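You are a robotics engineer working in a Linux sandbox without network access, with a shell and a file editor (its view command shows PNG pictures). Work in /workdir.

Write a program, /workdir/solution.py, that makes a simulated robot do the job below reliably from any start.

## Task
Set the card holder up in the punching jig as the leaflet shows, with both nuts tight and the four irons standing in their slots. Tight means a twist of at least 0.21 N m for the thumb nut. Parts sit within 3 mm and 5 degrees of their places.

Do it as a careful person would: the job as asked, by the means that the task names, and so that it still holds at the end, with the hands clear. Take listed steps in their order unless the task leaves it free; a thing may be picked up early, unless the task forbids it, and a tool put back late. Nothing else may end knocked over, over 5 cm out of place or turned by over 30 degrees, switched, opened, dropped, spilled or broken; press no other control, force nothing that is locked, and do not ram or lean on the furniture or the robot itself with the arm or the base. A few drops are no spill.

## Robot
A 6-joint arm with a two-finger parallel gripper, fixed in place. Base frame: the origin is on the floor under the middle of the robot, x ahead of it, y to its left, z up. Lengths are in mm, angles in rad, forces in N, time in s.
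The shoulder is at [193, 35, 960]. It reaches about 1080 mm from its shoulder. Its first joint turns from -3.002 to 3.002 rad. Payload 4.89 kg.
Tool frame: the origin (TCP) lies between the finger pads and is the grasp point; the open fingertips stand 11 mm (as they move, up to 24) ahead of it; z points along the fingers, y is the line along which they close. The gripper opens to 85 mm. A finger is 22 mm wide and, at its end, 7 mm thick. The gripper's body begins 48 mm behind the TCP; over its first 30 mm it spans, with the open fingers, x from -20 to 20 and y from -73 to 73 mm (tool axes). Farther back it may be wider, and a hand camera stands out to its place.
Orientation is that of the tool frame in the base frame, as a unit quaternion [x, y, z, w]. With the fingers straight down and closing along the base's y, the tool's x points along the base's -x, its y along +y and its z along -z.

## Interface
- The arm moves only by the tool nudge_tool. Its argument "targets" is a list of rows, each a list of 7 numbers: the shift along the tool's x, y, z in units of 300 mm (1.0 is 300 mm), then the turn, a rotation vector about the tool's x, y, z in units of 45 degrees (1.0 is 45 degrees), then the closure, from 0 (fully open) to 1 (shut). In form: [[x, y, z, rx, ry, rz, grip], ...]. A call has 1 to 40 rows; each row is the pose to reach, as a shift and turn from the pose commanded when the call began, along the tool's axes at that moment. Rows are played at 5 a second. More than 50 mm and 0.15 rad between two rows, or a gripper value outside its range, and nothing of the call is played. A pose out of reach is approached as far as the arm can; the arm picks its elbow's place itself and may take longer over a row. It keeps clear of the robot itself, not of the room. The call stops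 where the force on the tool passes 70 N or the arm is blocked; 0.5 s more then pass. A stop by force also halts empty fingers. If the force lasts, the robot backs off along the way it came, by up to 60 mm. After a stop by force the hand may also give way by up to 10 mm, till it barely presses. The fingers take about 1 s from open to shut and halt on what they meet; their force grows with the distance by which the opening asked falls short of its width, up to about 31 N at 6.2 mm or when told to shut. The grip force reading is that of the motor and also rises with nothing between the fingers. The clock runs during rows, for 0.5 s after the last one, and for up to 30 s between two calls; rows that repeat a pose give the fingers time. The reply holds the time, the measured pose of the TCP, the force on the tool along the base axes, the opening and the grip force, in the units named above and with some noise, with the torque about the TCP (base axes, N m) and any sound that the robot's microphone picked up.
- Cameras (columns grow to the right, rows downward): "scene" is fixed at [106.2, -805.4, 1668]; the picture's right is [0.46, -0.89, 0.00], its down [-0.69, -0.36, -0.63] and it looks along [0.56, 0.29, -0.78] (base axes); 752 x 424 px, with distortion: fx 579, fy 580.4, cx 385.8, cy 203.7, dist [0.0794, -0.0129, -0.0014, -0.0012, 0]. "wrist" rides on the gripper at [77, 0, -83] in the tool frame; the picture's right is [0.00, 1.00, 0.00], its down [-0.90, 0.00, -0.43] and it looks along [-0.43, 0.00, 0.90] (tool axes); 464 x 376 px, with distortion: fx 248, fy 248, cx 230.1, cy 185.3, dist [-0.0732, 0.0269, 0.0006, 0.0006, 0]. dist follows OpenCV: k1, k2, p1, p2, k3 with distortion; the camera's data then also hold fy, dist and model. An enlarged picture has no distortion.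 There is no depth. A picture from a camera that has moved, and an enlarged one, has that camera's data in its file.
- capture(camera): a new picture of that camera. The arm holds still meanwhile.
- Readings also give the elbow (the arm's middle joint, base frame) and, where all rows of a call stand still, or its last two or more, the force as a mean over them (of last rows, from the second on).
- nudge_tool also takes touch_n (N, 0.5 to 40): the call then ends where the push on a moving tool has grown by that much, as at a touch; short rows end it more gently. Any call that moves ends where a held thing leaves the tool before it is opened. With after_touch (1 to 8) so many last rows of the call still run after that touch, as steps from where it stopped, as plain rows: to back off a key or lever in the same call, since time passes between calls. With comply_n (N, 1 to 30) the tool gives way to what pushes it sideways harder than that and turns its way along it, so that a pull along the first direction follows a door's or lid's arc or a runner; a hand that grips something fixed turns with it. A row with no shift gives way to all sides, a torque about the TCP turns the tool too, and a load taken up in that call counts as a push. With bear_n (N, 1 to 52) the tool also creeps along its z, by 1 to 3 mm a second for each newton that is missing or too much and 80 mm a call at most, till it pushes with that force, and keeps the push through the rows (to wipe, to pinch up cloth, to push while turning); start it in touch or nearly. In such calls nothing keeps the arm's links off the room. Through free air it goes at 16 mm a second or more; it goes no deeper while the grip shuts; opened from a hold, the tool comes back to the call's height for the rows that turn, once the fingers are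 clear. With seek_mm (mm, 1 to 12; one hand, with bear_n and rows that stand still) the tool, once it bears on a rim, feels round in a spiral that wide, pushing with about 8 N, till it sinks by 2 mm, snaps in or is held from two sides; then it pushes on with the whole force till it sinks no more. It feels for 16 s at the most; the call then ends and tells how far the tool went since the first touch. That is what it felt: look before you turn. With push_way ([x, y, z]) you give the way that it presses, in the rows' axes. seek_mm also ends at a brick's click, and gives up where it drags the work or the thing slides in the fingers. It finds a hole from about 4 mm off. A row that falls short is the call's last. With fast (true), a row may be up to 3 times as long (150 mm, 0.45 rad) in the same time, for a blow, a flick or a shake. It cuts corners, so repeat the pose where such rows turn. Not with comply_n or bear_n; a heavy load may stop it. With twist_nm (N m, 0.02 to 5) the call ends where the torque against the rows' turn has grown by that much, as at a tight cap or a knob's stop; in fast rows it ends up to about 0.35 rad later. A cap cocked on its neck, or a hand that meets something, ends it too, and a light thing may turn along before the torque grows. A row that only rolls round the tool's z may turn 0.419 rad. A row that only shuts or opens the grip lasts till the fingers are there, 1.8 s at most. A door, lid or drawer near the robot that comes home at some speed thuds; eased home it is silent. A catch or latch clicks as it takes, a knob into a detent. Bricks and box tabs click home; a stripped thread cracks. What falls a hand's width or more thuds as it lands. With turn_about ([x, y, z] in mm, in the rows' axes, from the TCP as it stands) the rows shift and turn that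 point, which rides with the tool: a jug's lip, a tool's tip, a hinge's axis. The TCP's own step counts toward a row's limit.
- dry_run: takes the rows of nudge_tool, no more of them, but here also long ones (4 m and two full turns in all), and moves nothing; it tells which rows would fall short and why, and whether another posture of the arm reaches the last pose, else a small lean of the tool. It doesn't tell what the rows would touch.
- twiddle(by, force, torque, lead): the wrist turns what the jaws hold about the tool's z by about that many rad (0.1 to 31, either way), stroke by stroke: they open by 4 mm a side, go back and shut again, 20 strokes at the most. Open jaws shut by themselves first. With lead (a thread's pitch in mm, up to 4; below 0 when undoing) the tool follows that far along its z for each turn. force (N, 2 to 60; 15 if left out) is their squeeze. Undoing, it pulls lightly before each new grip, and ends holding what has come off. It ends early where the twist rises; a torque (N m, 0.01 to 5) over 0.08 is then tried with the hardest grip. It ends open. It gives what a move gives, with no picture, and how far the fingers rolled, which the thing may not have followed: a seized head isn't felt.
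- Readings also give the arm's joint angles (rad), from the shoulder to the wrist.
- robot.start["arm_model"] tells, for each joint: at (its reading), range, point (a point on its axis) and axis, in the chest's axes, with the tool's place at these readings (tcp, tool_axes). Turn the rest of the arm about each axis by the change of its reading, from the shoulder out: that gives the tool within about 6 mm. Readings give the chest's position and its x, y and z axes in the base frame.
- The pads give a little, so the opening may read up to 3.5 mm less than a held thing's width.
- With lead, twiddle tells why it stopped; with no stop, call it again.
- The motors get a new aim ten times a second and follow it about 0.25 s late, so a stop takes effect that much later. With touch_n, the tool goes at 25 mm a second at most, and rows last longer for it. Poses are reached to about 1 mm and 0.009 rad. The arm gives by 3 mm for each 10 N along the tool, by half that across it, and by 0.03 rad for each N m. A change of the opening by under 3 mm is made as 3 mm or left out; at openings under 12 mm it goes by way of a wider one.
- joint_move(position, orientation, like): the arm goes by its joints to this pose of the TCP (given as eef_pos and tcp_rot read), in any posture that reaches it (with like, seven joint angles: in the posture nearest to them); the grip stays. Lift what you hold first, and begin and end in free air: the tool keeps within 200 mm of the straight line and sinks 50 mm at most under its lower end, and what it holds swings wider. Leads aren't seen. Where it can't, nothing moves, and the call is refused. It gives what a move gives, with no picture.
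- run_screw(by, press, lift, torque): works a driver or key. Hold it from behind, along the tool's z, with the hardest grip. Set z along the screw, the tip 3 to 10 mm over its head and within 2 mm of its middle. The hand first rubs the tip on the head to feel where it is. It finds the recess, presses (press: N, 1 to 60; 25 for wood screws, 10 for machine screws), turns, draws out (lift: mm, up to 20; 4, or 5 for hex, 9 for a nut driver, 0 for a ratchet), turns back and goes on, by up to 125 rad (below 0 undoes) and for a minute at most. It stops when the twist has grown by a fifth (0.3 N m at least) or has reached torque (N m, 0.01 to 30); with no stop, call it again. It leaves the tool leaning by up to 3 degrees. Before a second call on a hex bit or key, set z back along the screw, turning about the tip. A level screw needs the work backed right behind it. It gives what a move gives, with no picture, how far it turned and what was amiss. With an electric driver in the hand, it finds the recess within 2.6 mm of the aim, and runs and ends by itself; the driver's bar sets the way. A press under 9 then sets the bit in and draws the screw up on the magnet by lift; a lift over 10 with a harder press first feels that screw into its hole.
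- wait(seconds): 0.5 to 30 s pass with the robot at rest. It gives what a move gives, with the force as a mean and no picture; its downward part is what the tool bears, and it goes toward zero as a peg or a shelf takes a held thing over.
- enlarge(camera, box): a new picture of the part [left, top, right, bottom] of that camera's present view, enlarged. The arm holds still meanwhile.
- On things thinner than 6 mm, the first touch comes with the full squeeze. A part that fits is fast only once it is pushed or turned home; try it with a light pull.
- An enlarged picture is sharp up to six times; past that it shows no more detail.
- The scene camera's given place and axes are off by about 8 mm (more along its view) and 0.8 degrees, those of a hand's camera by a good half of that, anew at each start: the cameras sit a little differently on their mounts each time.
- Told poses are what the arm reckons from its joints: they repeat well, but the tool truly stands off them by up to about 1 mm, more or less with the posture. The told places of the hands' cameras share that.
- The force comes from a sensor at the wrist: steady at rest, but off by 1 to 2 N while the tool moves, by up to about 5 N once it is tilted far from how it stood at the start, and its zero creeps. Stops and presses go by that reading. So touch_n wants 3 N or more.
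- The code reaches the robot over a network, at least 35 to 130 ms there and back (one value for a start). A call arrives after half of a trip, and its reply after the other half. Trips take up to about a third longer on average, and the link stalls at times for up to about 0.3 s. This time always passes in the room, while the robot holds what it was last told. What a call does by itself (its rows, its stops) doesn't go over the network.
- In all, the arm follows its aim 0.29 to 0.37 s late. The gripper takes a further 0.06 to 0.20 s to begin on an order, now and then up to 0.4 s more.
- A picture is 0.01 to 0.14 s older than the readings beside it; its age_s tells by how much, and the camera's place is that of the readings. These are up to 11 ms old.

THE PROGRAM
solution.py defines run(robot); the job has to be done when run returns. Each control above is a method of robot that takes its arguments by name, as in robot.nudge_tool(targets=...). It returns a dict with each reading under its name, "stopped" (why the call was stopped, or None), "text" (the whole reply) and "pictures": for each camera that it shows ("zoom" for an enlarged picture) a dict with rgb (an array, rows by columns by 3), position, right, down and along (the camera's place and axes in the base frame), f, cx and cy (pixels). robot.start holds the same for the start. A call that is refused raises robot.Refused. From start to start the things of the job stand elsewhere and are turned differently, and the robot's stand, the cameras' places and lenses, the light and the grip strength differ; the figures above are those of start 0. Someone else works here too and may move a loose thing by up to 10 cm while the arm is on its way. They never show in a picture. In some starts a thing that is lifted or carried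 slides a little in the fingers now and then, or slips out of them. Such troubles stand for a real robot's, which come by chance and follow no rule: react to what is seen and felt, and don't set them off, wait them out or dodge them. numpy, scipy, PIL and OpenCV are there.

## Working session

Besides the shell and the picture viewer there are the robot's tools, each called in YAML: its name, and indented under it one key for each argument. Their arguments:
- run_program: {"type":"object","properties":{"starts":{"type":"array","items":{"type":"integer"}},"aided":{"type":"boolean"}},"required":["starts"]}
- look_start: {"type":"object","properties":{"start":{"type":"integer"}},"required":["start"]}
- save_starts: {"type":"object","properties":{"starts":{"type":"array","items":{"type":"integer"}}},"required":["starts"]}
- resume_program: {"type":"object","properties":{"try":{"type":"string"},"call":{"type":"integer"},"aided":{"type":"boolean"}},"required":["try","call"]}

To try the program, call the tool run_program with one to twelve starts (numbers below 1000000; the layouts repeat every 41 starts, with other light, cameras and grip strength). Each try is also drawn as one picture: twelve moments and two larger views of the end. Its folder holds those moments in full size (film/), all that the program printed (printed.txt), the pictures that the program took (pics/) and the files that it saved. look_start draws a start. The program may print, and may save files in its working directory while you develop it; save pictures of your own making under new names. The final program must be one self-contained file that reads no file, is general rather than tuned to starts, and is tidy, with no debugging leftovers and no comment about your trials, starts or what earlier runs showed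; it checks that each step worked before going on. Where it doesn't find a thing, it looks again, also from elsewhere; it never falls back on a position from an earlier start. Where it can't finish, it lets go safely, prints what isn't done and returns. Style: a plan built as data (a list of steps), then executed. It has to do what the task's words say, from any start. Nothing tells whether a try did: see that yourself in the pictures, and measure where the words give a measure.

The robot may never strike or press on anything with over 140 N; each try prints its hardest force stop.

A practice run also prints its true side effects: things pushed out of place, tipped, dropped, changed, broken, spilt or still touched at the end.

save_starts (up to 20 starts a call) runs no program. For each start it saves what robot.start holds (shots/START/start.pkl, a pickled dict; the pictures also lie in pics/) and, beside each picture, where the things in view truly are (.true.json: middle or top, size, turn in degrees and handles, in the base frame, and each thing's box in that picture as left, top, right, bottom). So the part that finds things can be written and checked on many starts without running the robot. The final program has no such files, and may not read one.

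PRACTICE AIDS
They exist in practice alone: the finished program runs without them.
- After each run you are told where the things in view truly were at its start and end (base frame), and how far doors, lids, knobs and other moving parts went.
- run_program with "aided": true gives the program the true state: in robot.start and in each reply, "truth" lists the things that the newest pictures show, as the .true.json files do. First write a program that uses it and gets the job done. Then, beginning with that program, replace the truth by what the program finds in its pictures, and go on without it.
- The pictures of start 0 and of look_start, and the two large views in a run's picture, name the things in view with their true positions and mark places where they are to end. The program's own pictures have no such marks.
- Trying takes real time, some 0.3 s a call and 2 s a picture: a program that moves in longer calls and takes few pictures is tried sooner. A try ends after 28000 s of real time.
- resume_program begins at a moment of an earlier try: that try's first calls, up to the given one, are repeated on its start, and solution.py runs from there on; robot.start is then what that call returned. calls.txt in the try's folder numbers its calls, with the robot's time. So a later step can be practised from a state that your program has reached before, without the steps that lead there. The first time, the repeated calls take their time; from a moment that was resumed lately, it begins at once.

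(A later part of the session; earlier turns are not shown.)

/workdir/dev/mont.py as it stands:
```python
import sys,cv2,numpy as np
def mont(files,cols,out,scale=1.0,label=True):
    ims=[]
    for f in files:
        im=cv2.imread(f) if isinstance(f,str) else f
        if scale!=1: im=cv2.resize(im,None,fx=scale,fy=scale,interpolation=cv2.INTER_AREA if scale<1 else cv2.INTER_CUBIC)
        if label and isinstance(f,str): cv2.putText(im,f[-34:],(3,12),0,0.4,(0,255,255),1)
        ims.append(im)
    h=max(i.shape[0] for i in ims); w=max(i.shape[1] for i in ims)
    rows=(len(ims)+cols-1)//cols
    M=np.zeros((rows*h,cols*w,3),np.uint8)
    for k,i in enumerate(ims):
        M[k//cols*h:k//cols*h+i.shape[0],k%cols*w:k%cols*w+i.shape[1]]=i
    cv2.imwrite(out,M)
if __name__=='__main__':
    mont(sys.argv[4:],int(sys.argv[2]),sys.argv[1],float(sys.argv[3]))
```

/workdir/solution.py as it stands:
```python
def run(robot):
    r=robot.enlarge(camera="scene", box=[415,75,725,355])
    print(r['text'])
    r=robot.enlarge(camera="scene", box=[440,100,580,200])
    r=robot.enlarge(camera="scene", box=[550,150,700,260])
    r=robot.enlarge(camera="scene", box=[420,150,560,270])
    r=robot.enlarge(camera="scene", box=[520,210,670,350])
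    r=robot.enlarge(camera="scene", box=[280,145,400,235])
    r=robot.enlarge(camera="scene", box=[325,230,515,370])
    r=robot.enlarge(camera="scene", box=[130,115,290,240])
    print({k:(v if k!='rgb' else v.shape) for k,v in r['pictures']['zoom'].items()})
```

View /workdir/tmp/m.png

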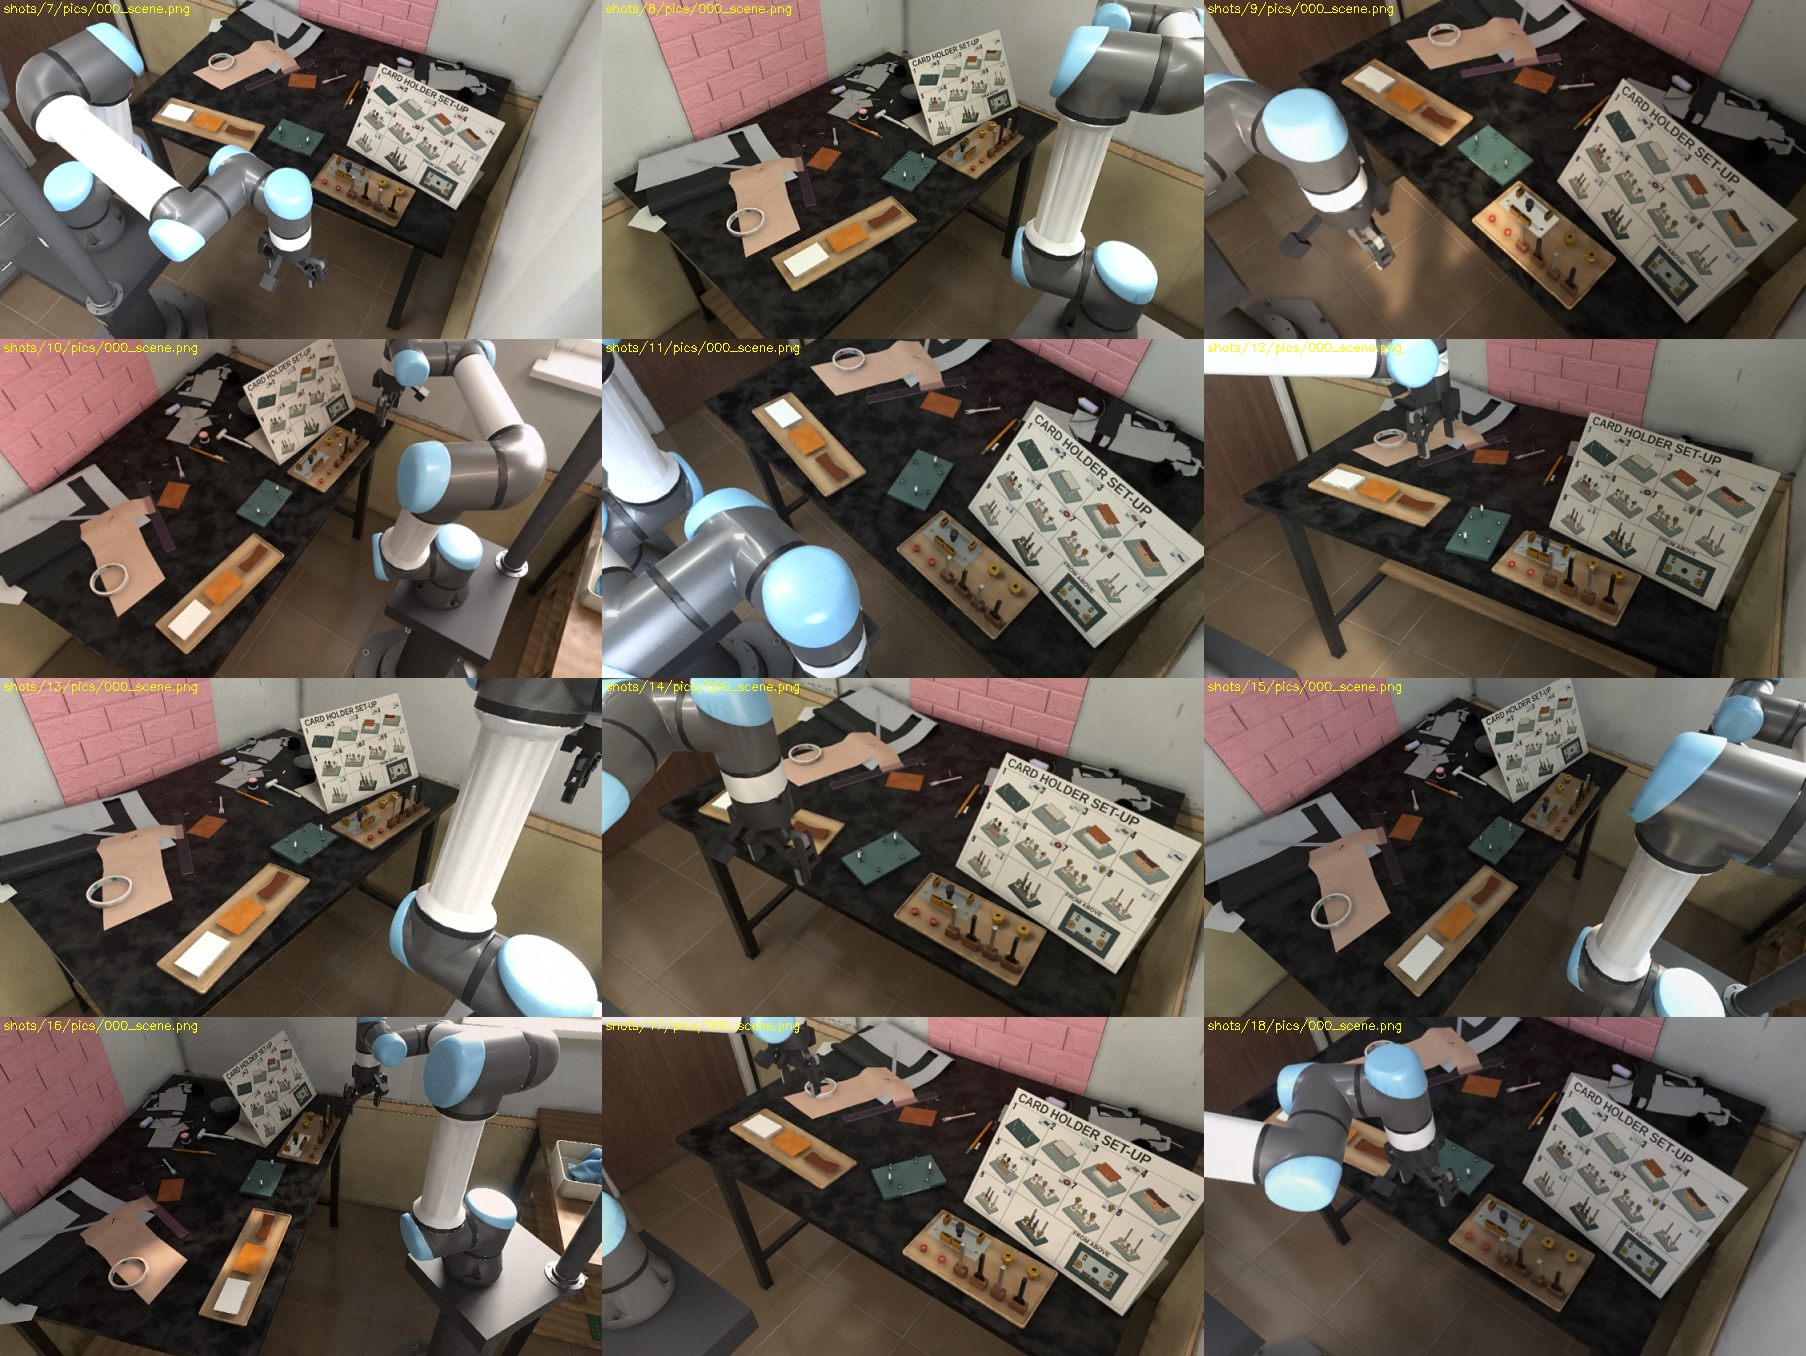

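View /workdir/runs/002_start0/film.png

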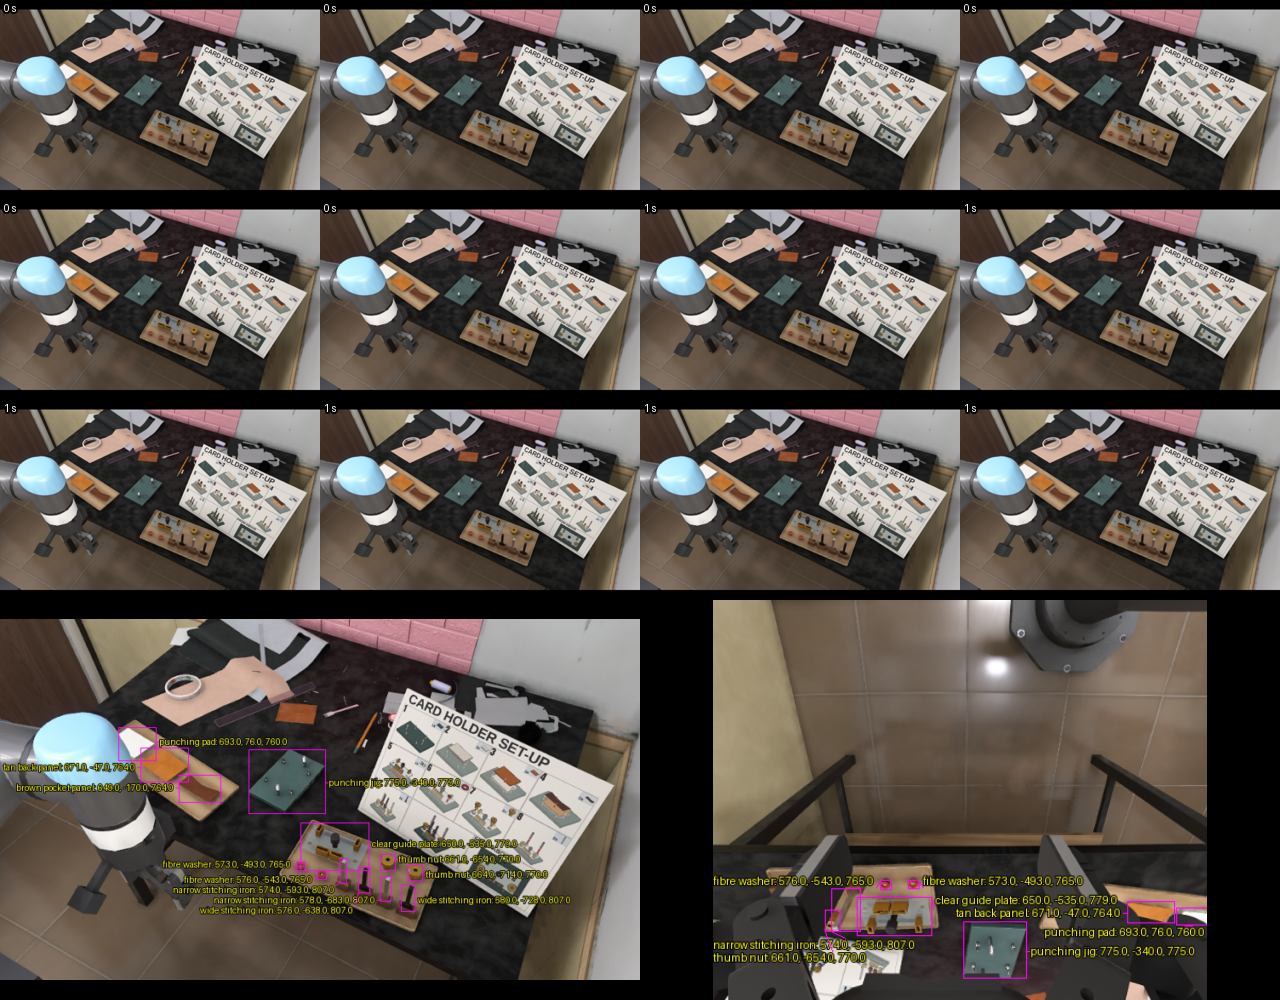

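```bash
cd /workdir; python3 -c "
import json
for s in (17,18,19):
    t=json.load(open(f'shots/{s}/pics/000_scene.true.json'))['things']
    print(s,' '.join('%s(%d,%d,%d|%s)'%(''.join(w[0] for w in x['name'].split()),*x['centre'],x.get('yaw')) for x in t if 'centre' in x))
    print([x for x in t if 'yaw' not in x])
t=json.load(open(f'shots/2/pics/000_scene.true.json'))['things']
print(t[-2:])
"
cat > dev/lib.py <<'E'
import math, pickle
import numpy as np, cv2
from scipy.spatial.transform import Rotation as Rot

def down(yaw):
    c,s=math.cos(yaw),math.sin(yaw)
    return np.array([[-c,-s,0],[-s,c,0],[0,0,-1.]])
def rz(a):
    c,s=math.cos(a),math.sin(a)
    return np.array([[c,-s,0],[s,c,0],[0,0,1.]])
class Arm:
    def __init__(s,robot):
        s.r=robot; s.last=robot.start; s.grip=0.0; s.take(robot.start); s.log=[]
        s.cp,s.cR=s.p.copy(),s.R.copy()
    def take(s,r):
        s.last=r
        if 'eef_pos' in r:
            s.p=np.array(r['eef_pos'],float); s.R=Rot.from_quat(r['tcp_rot']).as_matrix()
        return r
    def rows(s,p,R,grip,step=45,astep=0.14,n=None):
        d=s.R.T@(np.array(p,float)-s.p); w=Rot.from_matrix(s.R.T@R).as_rotvec()
        n=n or max(1,int(math.ceil(max(np.linalg.norm(d)/step,np.linalg.norm(w)/astep))))
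        return [[*(d*k/n/300),*(w*k/n/(math.pi/4)),grip] for k in range(1,n+1)]
    def go(s,p,R=None,gap=None,step=45,hold=0,**kw):
        R=s.R if R is None else R
        if gap is not None: s.grip=min(1,max(0,1-gap/85))
        rows=s.rows(p,R,s.grip,step)
        rows+= [rows[-1]]*hold
        r=s.take(s.r.nudge_tool(targets=[[float(v) for v in x] for x in rows[:40]],**kw))
        if r['stopped']: print('STOPPED',r['stopped'])
        return r
    def shot(s,box=None,tag=''):
        r=s.r.capture(camera='wrist') if box is None else s.r.enlarge(camera='wrist',box=[int(b) for b in box])
        pic=r['pictures']['wrist' if box is None else 'zoom']
        s.log.append(dict(tag=tag,pic=pic,p=s.p.copy(),R=s.R.copy(),truth=r.get('truth')))
        return pic
    def save(s): pickle.dump(s.log,open('log.pkl','wb'))
CAMP=np.array([77,0,-83.]); CAMA=np.array([-0.43,0,0.903]); CAMA/=np.linalg.norm(CAMA)
def campose(target,dist,yaw,pitch):
    "tool pose so that camera looks at target; pitch = tool tilt (0: fingers down, >0: camera looks more level)"
    R=down(yaw)@Rot.from_rotvec([0,-pitch,0]).as_matrix()
    c=np.array(target)-R@CAMA*dist
    return c-R@CAMP,R
def thing(robot,name,i=0):
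    t=robot.start['truth']
    if isinstance(t,dict): t=t.get('things',t)
    return [x for x in t if x['name']==name][i]
E
cat > dev/e1.py <<'E'
def run(robot):
    a=Arm(robot)
    print(type(robot.start['truth']), str(robot.start['truth'])[:600])
    def view(t,dist,yaw,pitch,boxes,tag):
        p,R=campose(t,dist,math.radians(yaw),math.radians(pitch))
        r=a.go(p,R,hold=1)
        print(tag,np.round(p,1),r['eef_pos'],r['joint angles'],list(r['pictures']) if 'pictures' in r else None)
        for b in boxes: a.shot(b,tag)
        return r
    J=np.array(thing(robot,'punching jig')['centre']); J[2]=765
    r=view(J,260,0,-25,[None,[116,92,348,280]],'jig top')
    print(r['text'])
    view(J,230,85,0,[[116,92,348,280]],'jig a')
    view(J,230,-5,20,[[150,110,310,240]],'jig b')
    for n in ['brown pocket panel','tan back panel','punching pad']:
        c=np.array(thing(robot,n)['centre'])
        view(c,230,-8,-25,[[155,123,309,248]],n)
        view(c,240,-8,40,[[155,123,309,248]],n)
    a.go(a.p+[0,0,100],down(0))
    c=np.array(thing(robot,'clear guide plate')['centre'])
    view(c,260,3,-25,[[145,115,315,253]],'plate')
    view(c,280,3,25,[[145,115,315,253]],'plate')
    c=np.array(thing(robot,'narrow stitching iron',1)['centre'])
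    view(c,300,3,35,[[116,92,348,280]],'iron')
    a.save()
E
cat dev/lib.py dev/e1.py > solution.py
```

```text
17 pj(665,-220,775|-34.0) pp(591,250,760|-92.0) tbp(582,125,764|-96.0) bpp(573,1,764|-91.0) cgp(566,-433,779|-92.0) fw(492,-386,765|-92.0) fw(490,-435,765|-92.0) nsi(481,-575,807|-92.0) nsi(485,-485,807|-92.0) wsi(480,-620,807|-92.0) wsi(483,-530,807|-92.0) tn(566,-553,770|-92.0) tn(564,-613,770|-92.0) lt(582,125,756|-94.0) cr(900,12,752|151.0) lc(902,144,756|None)
[{'name': 'lining cloth', 'centre': [902.0, 144.0, 756.0], 'corners': [[1067.0, 165.0, 756.0], [740.0, 326.0, 750.0], [711.0, 170.0, 750.0], [972.0, -38.0, 751.0]], 'top_z': 771.0, 'own_corners': [[740.0, 326.0, 750.0], [711.0, 170.0, 750.0], [972.0, -38.0, 751.0], [1067.0, 165.0, 756.0]], 'lies_open': 1.0, 'box': [226, 62, 395, 128]}]
18 pj(720,-260,775|-90.0) pp(611,197,760|-82.0) tbp(625,72,764|-86.0) bpp(639,-52,764|-81.0) cgp(647,-461,779|-90.0) fw(572,-416,765|-90.0) fw(572,-466,765|-90.0) nsi(568,-606,807|-90.0) nsi(568,-516,807|-90.0) wsi(568,-651,807|-90.0) wsi(568,-561,807|-90.0) tn(652,-581,770|-90.0) tn(653,-641,770|-90.0) it(617,-531,765|-90.0) pl(825,-657,883|-102.0)
[]
19 pj(216,714,775|-110.0) pp(-219,573,760|17.0) tbp(-98,605,764|13.0) bpp(23,637,764|18.0) cgp(403,628,779|-2.0) fw(355,555,765|-2.0) fw(405,553,765|-2.0) nsi(545,543,807|-2.0) nsi(455,547,807|-2.0) wsi(590,541,807|-2.0) wsi(500,545,807|-2.0) tn(523,628,770|-2.0) tn(583,626,770|-2.0) lt(-98,605,756|15.0)
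[]
[{'name': 'iron tray', 'centre': [579.0, -542.0, 765.0], 'size': [300.0, 160.0, 31.0], 'yaw': -91.0, 'tilt': 0, 'foot_top_z': [750.0, 781.0], 'box': [379, 162, 564, 297]}, {'name': 'leather tray', 'centre': [589.0, 39.0, 756.0], 'size': [390.0, 130.0, 13.0], 'yaw': -98.0, 'tilt': 0, 'foot_top_z': [750.0, 763.0], 'box': [136, 48, 312, 171]}]
```

run_program:
  starts: [0]
  aided: true

```text
start 0: the program ran to its end; ended at 39 s after 26 calls; force stops 0; side effects: none; picture: runs/003_start0/film.png
truly, at the start (base frame, mm): punching jig middle [775.0, -340.0, 775.0], turned -5.0 degrees; punching pad middle [693.0, 76.0, 760.0], turned -98.0 degrees; tan back panel middle [671.0, -47.0, 764.0], turned -102.0 degrees; brown pocket panel middle [649.0, -170.0, 764.0], turned -97.0 degrees; clear guide plate middle [650.0, -535.0, 779.0], turned -87.0 degrees; fibre washer middle [573.0, -493.0, 765.0], turned -87.0 degrees; fibre washer middle [576.0, -543.0, 765.0], turned -87.0 degrees; narrow stitching iron middle [578.0, -683.0, 807.0], turned -87.0 degrees; narrow stitching iron middle [574.0, -593.0, 807.0], turned -87.0 degrees; wide stitching iron middle [580.0, -728.0, 807.0], turned -87.0 degrees; wide stitching iron middle [576.0, -638.0, 807.0], turned -87.0 degrees; thumb nut middle [661.0, -654.0, 770.0], turned -87.0 degrees; thumb nut middle [664.0, -714.0, 770.0], turned -87.0 degrees
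truly, at the end (base frame, mm): punching jig middle [775.0, -340.0, 775.0], turned -5.0 degrees; punching pad middle [693.0, 76.0, 760.0], turned -98.0 degrees; tan back panel middle [671.0, -47.0, 764.0], turned -102.0 degrees; brown pocket panel middle [649.0, -170.0, 764.0], turned -97.0 degrees; clear guide plate middle [650.0, -535.0, 779.0], turned -87.0 degrees; fibre washer middle [573.0, -493.0, 765.0], turned -87.0 degrees; fibre washer middle [576.0, -543.0, 765.0], turned -87.0 degrees; narrow stitching iron middle [578.0, -683.0, 807.0], turned -87.0 degrees; narrow stitching iron middle [574.0, -593.0, 807.0], turned -87.0 degrees; wide stitching iron middle [580.0, -728.0, 807.0], turned -87.0 degrees; wide stitching iron middle [576.0, -638.0, 807.0], turned -87.0 degrees; thumb nut middle [661.0, -654.0, 770.0], turned -87.0 degrees; thumb nut middle [664.0, -714.0, 770.0], turned -87.0 degrees; iron tray middle [624.0, -606.0, 765.0], turned -87.0 degrees; punching leaflet middle [825.0, -757.0, 883.0], turned -102.0 degrees
<class 'list'> [{'name': 'punching jig', 'centre': [775.0, -340.0, 775.0], 'size': [170.0, 110.0, 50.0], 'yaw': -5.0, 'tilt': 0, 'foot_top_z': [750.0, 800.0]}, {'name': 'punching pad', 'centre': [693.0, 76.0, 760.0], 'size': [100.0, 64.0, 10.0], 'yaw': -98.0, 'tilt': 0, 'foot_top_z': [755.0, 765.0]}, {'name': 'tan back panel', 'centre': [671.0, -47.0, 764.0], 'size': [100.0, 68.0, 2.0], 'yaw': -102.0, 'tilt': 0, 'foot_top_z': [763.0, 765.0]}, {'name': 'brown pocket panel', 'centre': [649.0, -170.0, 764.0], 'size': [100.0, 38.0, 2.0], 'yaw': -97.0, 'tilt': 0, 'foot_top_z': [763.0, 765.0]}, {'name': 'clear gui
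jig top [ 807.6 -340.   917.2] [785.9, -343.2, 921.6] [-0.545, 1.265, 0.0, 0.073, 0.984, 1.784, -0.504] []
time: 3.4
eef_pos: [785.9, -343.2, 921.6]
tcp_rot: [0.001, 0.979, -0.003, -0.204]
wrist_force: [0.4, 1.0, 0.3]
moment: [-0.15, 0.04, 0.05]
finger_gap: 85.2
finger_force: 0.1
joint angles: [-0.545, 1.265, 0.0, 0.073, 0.984, 1.784, -0.504]
elbow: [409.9, -204.0, 1087.9]
out of reach, approached as far as the arm can: row 12 (row 12: joint 3 at its end (1 is at the shoulder); short by 23.0 mm and 0.017 rad)
joints allow a turn about the tool's z of: [3.491, -2.443]
chest position: [0.2, -0.0, 959.8]
chest axes: [[1.0, 0.0001, -0.0001], [-0.0001, 1.0, 0.0], [0.0001, 0.0, 1.0]]
jig a [ 773.1 -361.8  889.7] [771.8, -361.4, 889.8] [-0.639, 0.829, 0.0, 1.04, 1.866, 1.573, -2.122] []
jig b [ 712.  -334.5  874.7] [712.5, -334.3, 874.9] [-0.728, 0.59, 0.0, 1.637, 2.512, 1.361, -0.607] []
brown pocket panel [ 681.5 -174.6  886.2] [680.7, -174.1, 886.1] [-0.435, 0.709, 0.0, 1.218, 1.503, 1.696, -0.271] []
brown pocket panel [ 544.  -155.2  849.6] [544.7, -155.7, 849.2] [-0.771, 0.363, 0.0, 2.529, 3.491, 1.182, -0.51] []
tan back panel [703.5 -51.6 886.2] [704.2, -52.0, 886.1] [-0.269, 0.71, 0.0, 1.213, 1.491, 1.625, -0.117] []
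tan back panel [566.  -32.2 849.6] [565.9, -32.0, 849.6] [-0.421, 0.38, 0.0, 2.529, 3.585, 1.393, -0.22] []
punching pad [725.5  71.4 882.2] [725.7, 71.4, 882.9] [-0.101, 0.763, 0.0, 1.126, 1.456, 1.553, 0.035] []
punching pad [588.   90.8 845.6] [587.4, 90.9, 845.8] [-0.061, 0.442, 0.0, 2.423, 3.56, 1.618, 0.059] []
plate [ 682.6 -533.3  931.2] [682.4, -527.5, 927.8] [-0.775, 1.25, 0.0, 0.11, 1.058, 1.887, -0.784] []
plate [ 539.1 -540.8  914.6] [539.4, -540.2, 915.2] [-1.169, 0.538, 0.0, 1.585, 2.278, 1.164, -1.185] []
iron [ 423.9 -600.9  931.1] [423.9, -601.1, 931.0] [-1.424, 0.499, 0.0, 1.637, 2.206, 0.965, -1.454] []
```

```bash
cd /workdir; ls runs/003_start0/pics/*.png | tr '\n' ' '; cat runs/003_start0/pics/*zoom.json | head -c 600; python3 dev/mont.py tmp/m.png 4 1 $(ls runs/003_start0/pics/*.png | grep -v 000_)
```

```text
runs/003_start0/pics/000_scene.png runs/003_start0/pics/000_wrist.png runs/003_start0/pics/002_wrist.png runs/003_start0/pics/003_zoom.png runs/003_start0/pics/006_zoom.png runs/003_start0/pics/008_zoom.png runs/003_start0/pics/011_zoom.png runs/003_start0/pics/013_zoom.png runs/003_start0/pics/016_zoom.png runs/003_start0/pics/018_zoom.png runs/003_start0/pics/021_zoom.png runs/003_start0/pics/023_zoom.png runs/003_start0/pics/027_zoom.png runs/003_start0/pics/030_zoom.png runs/003_start0/pics/032_zoom.png {"position": [748.9, -342.6, 1029.0], "right": [0.001, 1.0, -0.0073], "down": [0.9994, -0.0007, 0.0342], "along": [0.0342, -0.0074, -0.9994], "f": 483.8, "cx": 228.3, "cy": 188.8, "age_s": 0.045}{"position": [766.1, -438.2, 973.0], "right": [-0.9963, 0.0858, 0.0028], "down": [0.0787, 0.8998, 0.429], "along": [0.0343, 0.4277, -0.9033], "f": 483.8, "cx": 228.3, "cy": 188.8, "age_s": 0.04}{"position": [612.6, -325.8, 926.6], "right": [0.0876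, 0.9961, 0.0018], "down": [0.6959, -0.0625, 0.7155], "along": [0.7128, -0.0614, -0.6987], "f": 709.1, "cx": 232.3, "cy": 220.2, "age_s": 0.035}{"position": [
```

View /workdir/tmp/m.png

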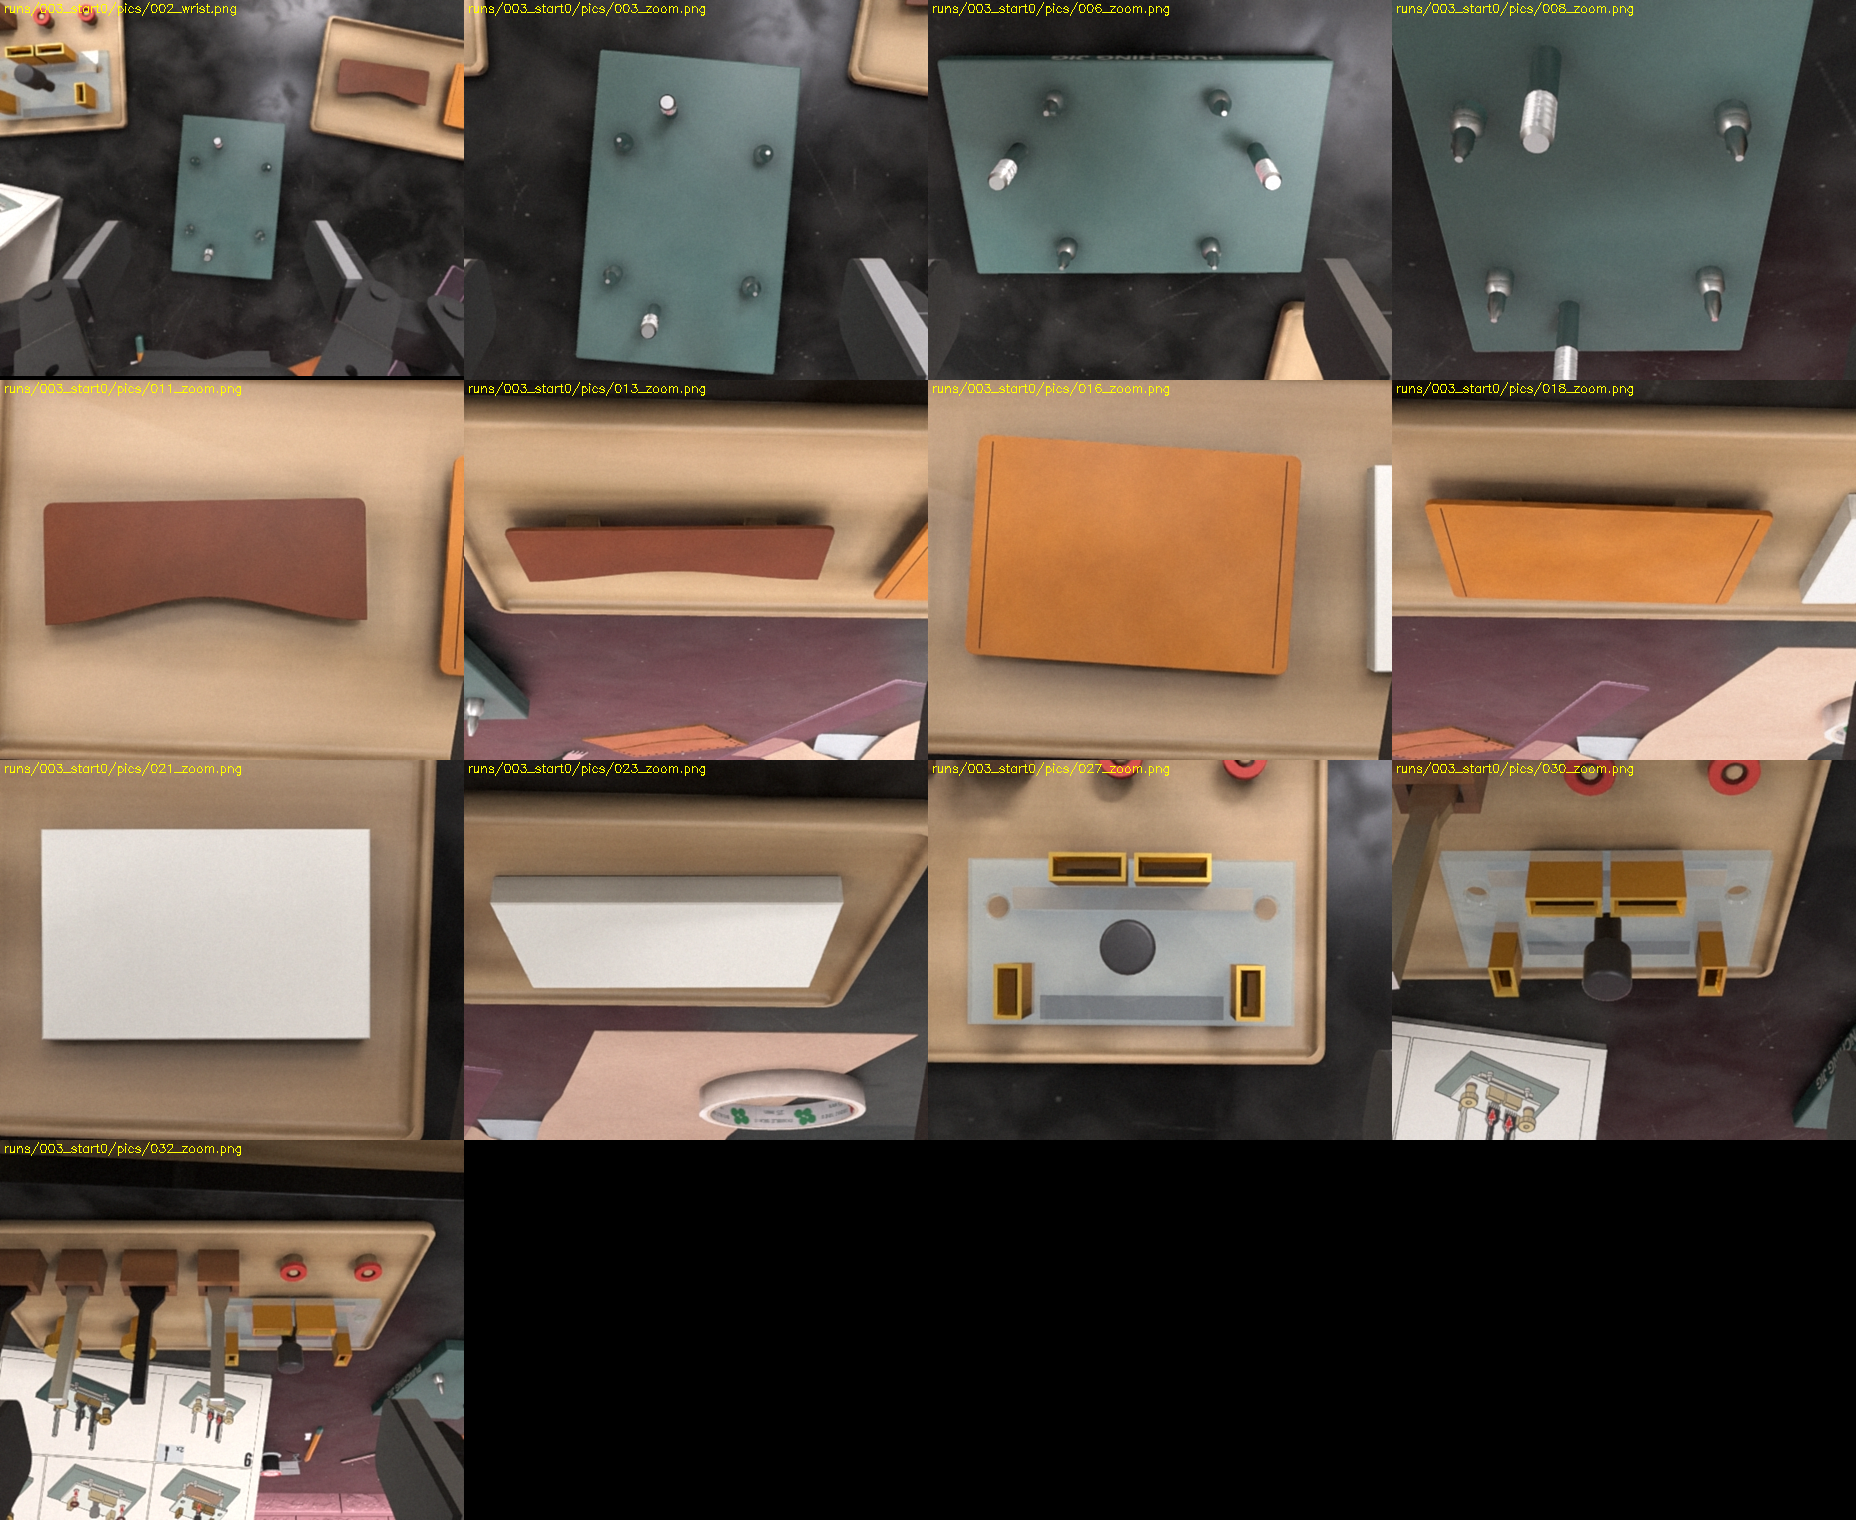

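```bash
cd /workdir; cat > dev/e2.py <<'E'
def run(robot):
    a=Arm(robot)
    def zb(t,z,d=(0,0)):
        c=a.p+a.R@CAMP; v=a.R.T@(np.array(t)-c)
        al=v@CAMA; u=230+248*v[1]/al; w=185+248*(v@np.array([-0.903,0,-0.43]))/al
        return [u-232/z,w-188/z,u+232/z,w+188/z]
    def view(t,dist,yaw,pitch,zs,tag):
        p,R=campose(t,dist,math.radians(yaw),math.radians(pitch))
        r=a.go(p,R,hold=1)
        print(tag,np.round(p,1),r['eef_pos'],r['joint angles'])
        for z in zs:
            if isinstance(z,tuple): a.shot(zb(z[0],z[1]),tag)
            else: a.shot(zb(t,z),tag)
        return r
    J=np.array(thing(robot,'punching jig')['centre']); J[2]=765
    for yaw in (0,-60,-120,-170,-80,0,60,120):
        view(J,230,yaw,0,[1.8],'jig')
    view(J,230,8,-25,[1.8],'jig')
    view(J,230,98,-25,[1.8],'jig')
    view(J,230,8,35,[2.2,(J+[-50,0,15],4)],'jig')
    view(J,260,98,40,[2.2],'jig')
    a.go(a.p+[0,0,100],down(0))
    c=np.array(thing(robot,'clear guide plate')['centre'])
    view(c,260,0,-25,[2.8],'plate')
    view(c,260,0,0,[2.8],'plate')
    view(c,260,-80,0,[2.8],'plate')
    view(c,260,-90,35,[3.5],'plate')
    view(c+[0,0,20],280,0,30,[3],'plate')
    c=np.array(thing(robot,'fibre washer')['centre'])
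    view(c,240,0,35,[6],'washer')
    view(c,240,0,-25,[6],'washer')
    c=np.array(thing(robot,'thumb nut')['centre'])
    view(c,280,0,-25,[6],'nut')
    view(c,300,-90,25,[6],'nut')
    c=np.array(thing(robot,'wide stitching iron',1)['centre'])+[0,-22,0]
    view(c,240,0,-25,[2.5],'iron')
    view(c,260,0,45,[2],'iron')
    a.go(a.p+[0,0,100],down(0))
    L=np.array([735,-690,880.])
    view(L,400,-12,35,[1.0001,(L+[20,-150,30],4),(L+[-80,-100,-90],4),(L+[40,-50,50],4),(L+[20,50,30],4),(L+[-20,150,0],4),(L+[-60,50,-70],4)],'leaflet')
    a.save()
E
cat dev/lib.py dev/e2.py > solution.py
```

```text
(no output)
```

run_program:
  starts: [2]
  aided: true

```text
start 2: the program crashed; ended at 71 s after 51 calls; force stops 0; side effects: none; picture: runs/004_start2/film.png
truly, at the start (base frame, mm): punching jig middle [630.0, -244.0, 775.0], turned -172.0 degrees; punching pad middle [606.0, 163.0, 760.0], turned -96.0 degrees; tan back panel middle [589.0, 39.0, 764.0], turned -100.0 degrees; brown pocket panel middle [572.0, -85.0, 764.0], turned -95.0 degrees; clear guide plate middle [610.0, -473.0, 779.0], turned -91.0 degrees; fibre washer middle [536.0, -426.0, 765.0], turned -91.0 degrees; fibre washer middle [535.0, -476.0, 765.0], turned -91.0 degrees; narrow stitching iron middle [529.0, -616.0, 807.0], turned -91.0 degrees; narrow stitching iron middle [530.0, -526.0, 807.0], turned -91.0 degrees; wide stitching iron middle [528.0, -661.0, 807.0], turned -91.0 degrees; wide stitching iron middle [529.0, -571.0, 807.0], turned -91.0 degrees; thumb nut middle [613.0, -593.0, 770.0], turned -91.0 degrees; thumb nut middle [612.0, -653.0, 770.0], turned -91.0 degrees; iron tray middle [579.0, -542.0, 765.0], turned -91.0 degrees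; leather tray middle [589.0, 39.0, 756.0], turned -98.0 degrees
truly, at the end (base frame, mm): punching jig middle [630.0, -244.0, 775.0], turned -172.0 degrees; punching pad middle [606.0, 163.0, 760.0], turned -96.0 degrees; tan back panel middle [589.0, 39.0, 764.0], turned -100.0 degrees; brown pocket panel middle [572.0, -85.0, 764.0], turned -95.0 degrees; clear guide plate middle [610.0, -473.0, 779.0], turned -91.0 degrees; fibre washer middle [535.0, -476.0, 765.0], turned -91.0 degrees; narrow stitching iron middle [529.0, -616.0, 807.0], turned -91.0 degrees; narrow stitching iron middle [530.0, -526.0, 807.0], turned -91.0 degrees; wide stitching iron middle [528.0, -661.0, 807.0], turned -91.0 degrees; wide stitching iron middle [529.0, -571.0, 807.0], turned -91.0 degrees; thumb nut middle [613.0, -593.0, 770.0], turned -91.0 degrees; thumb nut middle [612.0, -653.0, 770.0], turned -91.0 degrees; iron tray middle [579.0, -542.0, 765.0], turned -91.0 degrees; punching leaflet middle [775.0, -657.0, 883.0], turned -102.0 degrees

jig [ 647.3 -367.   858.9] [647.3, -366.7, 859.2] [-0.876, 0.909, 0.0, 0.969, 1.257, 1.225, -2.702]
plate [ 642.6 -473.   931.2] [642.6, -473.1, 931.7] [-0.764, 0.911, 0.0, 0.757, 1.347, 1.871, -0.716]
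plate [ 575.2 -473.   930.7] [575.3, -472.0, 931.2] [-0.934, 0.553, 0.0, 1.407, 1.96, 1.571, -0.932]
plate [ 604.  -438.7  930.7] [604.3, -439.1, 930.3] [-0.873, 0.555, 0.0, 1.407, 1.96, 1.567, 0.525]
plate [ 610.  -357.5  883.4] [609.2, -357.2, 882.6] [-0.607, 0.525, 0.0, 1.855, 2.758, 2.063, 0.866]
plate [ 487.5 -473.   924.4] [487.0, -473.3, 925.3] [-1.239, 0.342, 0.0, 1.906, 2.438, 1.072, -1.192]
washer [ 437.9 -426.   859.5] [438.3, -425.9, 859.9] [-1.333, 0.34, 0.0, 2.175, 2.679, 0.986, -1.285]
washer [ 568.8 -426.   897.2] [568.5, -426.4, 897.1] [-0.791, 0.693, 0.0, 1.241, 1.614, 1.874, -0.74]
nut [ 645.4 -593.   942.2] [637.6, -576.8, 937.7] [-0.855, 1.276, 0.0, 0.03, 1.011, 1.894, -0.812]
nut [ 613.  -466.5  918.3] [613.7, -466.0, 918.0] [-0.784, 0.56, 0.0, 1.592, 2.471, 1.88, 0.738]
iron [ 561.8 -593.   939.2] [561.2, -593.3, 938.7] [-0.935, 0.965, 0.0, 0.649, 1.337, 1.918, -0.888]
iron [ 397.1 -593.   889.7] [397.1, -593.3, 889.0] [-1.518, 0.538, 0.0, 1.799, 2.393, 0.78, -1.496]
leaflet [ 502.9 -640.7 1053.4] [502.7, -641.2, 1053.8] [-1.302, 0.494, 0.0, 1.368, 2.173, 1.042, -1.004]
Traceback (most recent call last):
  File "solution.py", line 87, in run
    view(L,400,-12,35,[1.0001,(L+[20,-150,30],4),(L+[-80,-100,-90],4),(L+[40,-50,50],4),(L+[20,50,30],4),(L+[-20,150,0],4),(L+[-60,50,-70],4)],'leaflet')
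    ~~~~^^^^^^^^^^^^^^^^^^^^^^^^^^^^^^^^^^^^^^^^^^^^^^^^^^^^^^^^^^^^^^^^^^^^^^^^^^^^^^^^^^^^^^^^^^^^^^^^^^^^^^^^^^^^^^^^^^^^^^^^^^^^^^^^^^^^^^^^^^^^^^^^^
  File "solution.py", line 60, in view
    else: a.shot(zb(t,z),tag)
          ~~~~~~^^^^^^^^^^^^^
  File "solution.py", line 33, in shot
    r=s.r.capture(camera='wrist') if box is None else s.r.enlarge(camera='wrist',box=[int(b) for b in box])
                                                      ~~~~~~~~~~~^^^^^^^^^^^^^^^^^^^^^^^^^^^^^^^^^^^^^^^^^^
Refused: -1 is not a number from 0 to 464
```

View /workdir/tmp/m.png

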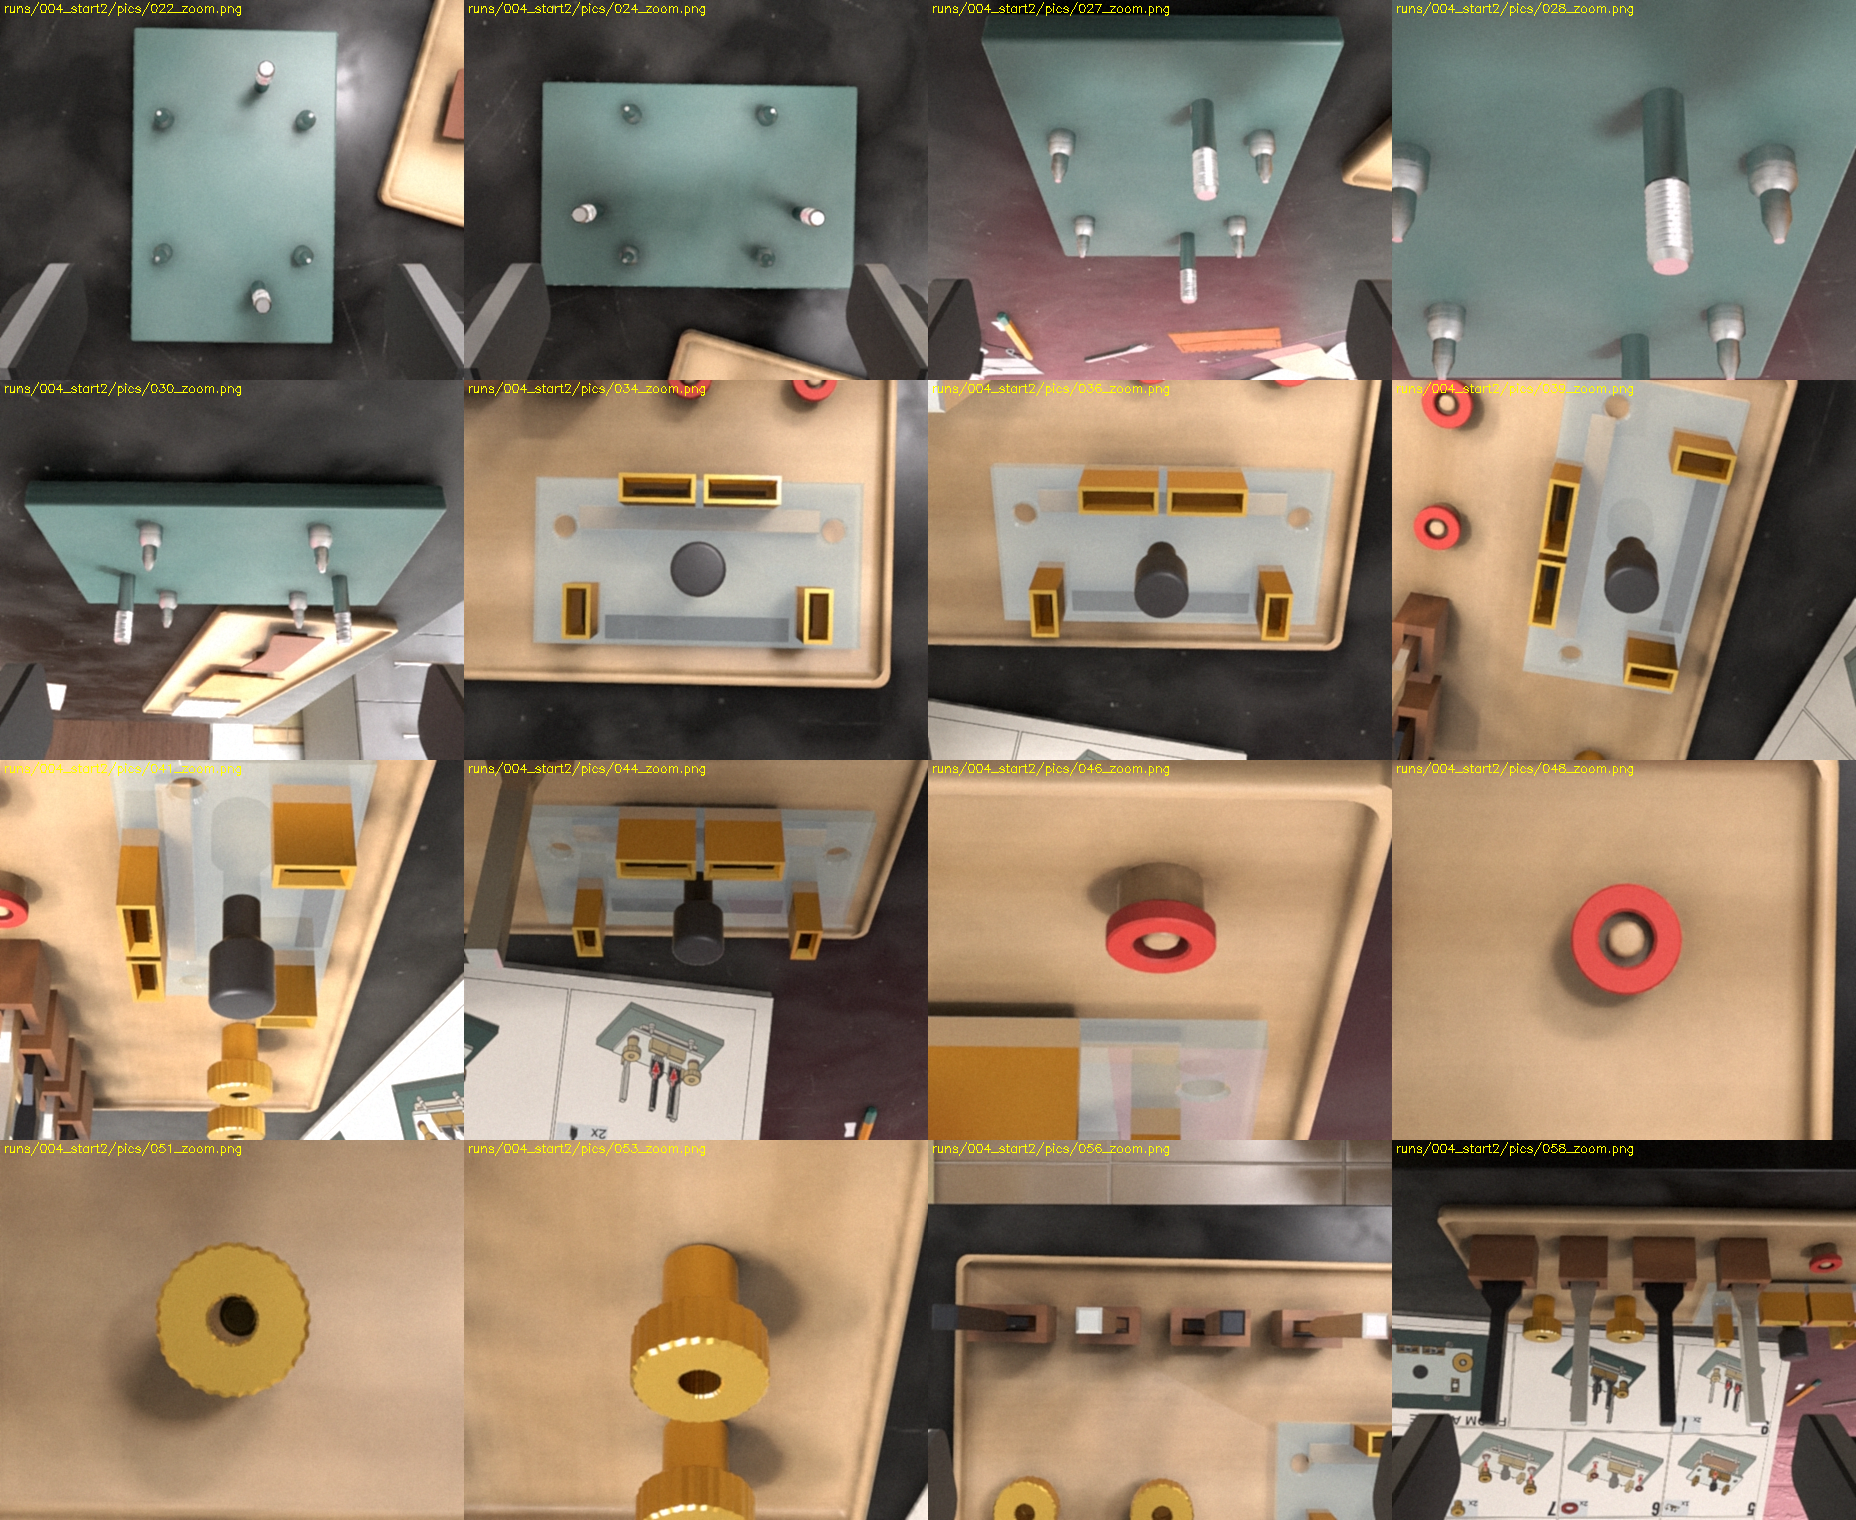

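resume_program:
  try: "004_start2"
  call: 50
  aided: true

```text
start 2: the program ran to its end; ended at 71 s after 7 calls; force stops 0; side effects: none; picture: runs/005_start2/film.png
truly, at the start (base frame, mm): punching jig middle [630.0, -244.0, 775.0], turned -172.0 degrees; punching pad middle [606.0, 163.0, 760.0], turned -96.0 degrees; tan back panel middle [589.0, 39.0, 764.0], turned -100.0 degrees; brown pocket panel middle [572.0, -85.0, 764.0], turned -95.0 degrees; clear guide plate middle [610.0, -473.0, 779.0], turned -91.0 degrees; fibre washer middle [536.0, -426.0, 765.0], turned -91.0 degrees; fibre washer middle [535.0, -476.0, 765.0], turned -91.0 degrees; narrow stitching iron middle [529.0, -616.0, 807.0], turned -91.0 degrees; narrow stitching iron middle [530.0, -526.0, 807.0], turned -91.0 degrees; wide stitching iron middle [528.0, -661.0, 807.0], turned -91.0 degrees; wide stitching iron middle [529.0, -571.0, 807.0], turned -91.0 degrees; thumb nut middle [613.0, -593.0, 770.0], turned -91.0 degrees; thumb nut middle [612.0, -653.0, 770.0], turned -91.0 degrees; iron tray middle [579.0, -542.0, 765.0], turned -91.0 degrees; leather tray middle [589.0, 39.0, 756.0], turned -98.0 degrees
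truly, at the end (base frame, mm): punching jig middle [630.0, -244.0, 775.0], turned -172.0 degrees; punching pad middle [606.0, 163.0, 760.0], turned -96.0 degrees; tan back panel middle [589.0, 39.0, 764.0], turned -100.0 degrees; brown pocket panel middle [572.0, -85.0, 764.0], turned -95.0 degrees; clear guide plate middle [610.0, -473.0, 779.0], turned -91.0 degrees; fibre washer middle [535.0, -476.0, 765.0], turned -91.0 degrees; narrow stitching iron middle [529.0, -616.0, 807.0], turned -91.0 degrees; narrow stitching iron middle [530.0, -526.0, 807.0], turned -91.0 degrees; wide stitching iron middle [528.0, -661.0, 807.0], turned -91.0 degrees; wide stitching iron middle [529.0, -571.0, 807.0], turned -91.0 degrees; thumb nut middle [613.0, -593.0, 770.0], turned -91.0 degrees; thumb nut middle [612.0, -653.0, 770.0], turned -91.0 degrees; iron tray middle [579.0, -542.0, 765.0], turned -91.0 degrees; punching leaflet middle [775.0, -657.0, 883.0], turned -102.0 degrees
```

```bash
cd /workdir; python3 - <<'E'
import cv2,glob,sys
sys.path.insert(0,'dev')
from mont import mont
fs=sorted(glob.glob('runs/005_start2/pics/*.png'))
fs=[f for f in fs if '000_' not in f]
print(fs)
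mont([cv2.imread(f)[::-1,::-1].copy() for f in fs[-7:]],4,'tmp/m.png')
E
```

```text
['runs/005_start2/pics/063_wrist.png', 'runs/005_start2/pics/064_zoom.png', 'runs/005_start2/pics/065_zoom.png', 'runs/005_start2/pics/066_zoom.png', 'runs/005_start2/pics/067_zoom.png', 'runs/005_start2/pics/068_zoom.png', 'runs/005_start2/pics/069_zoom.png']
```

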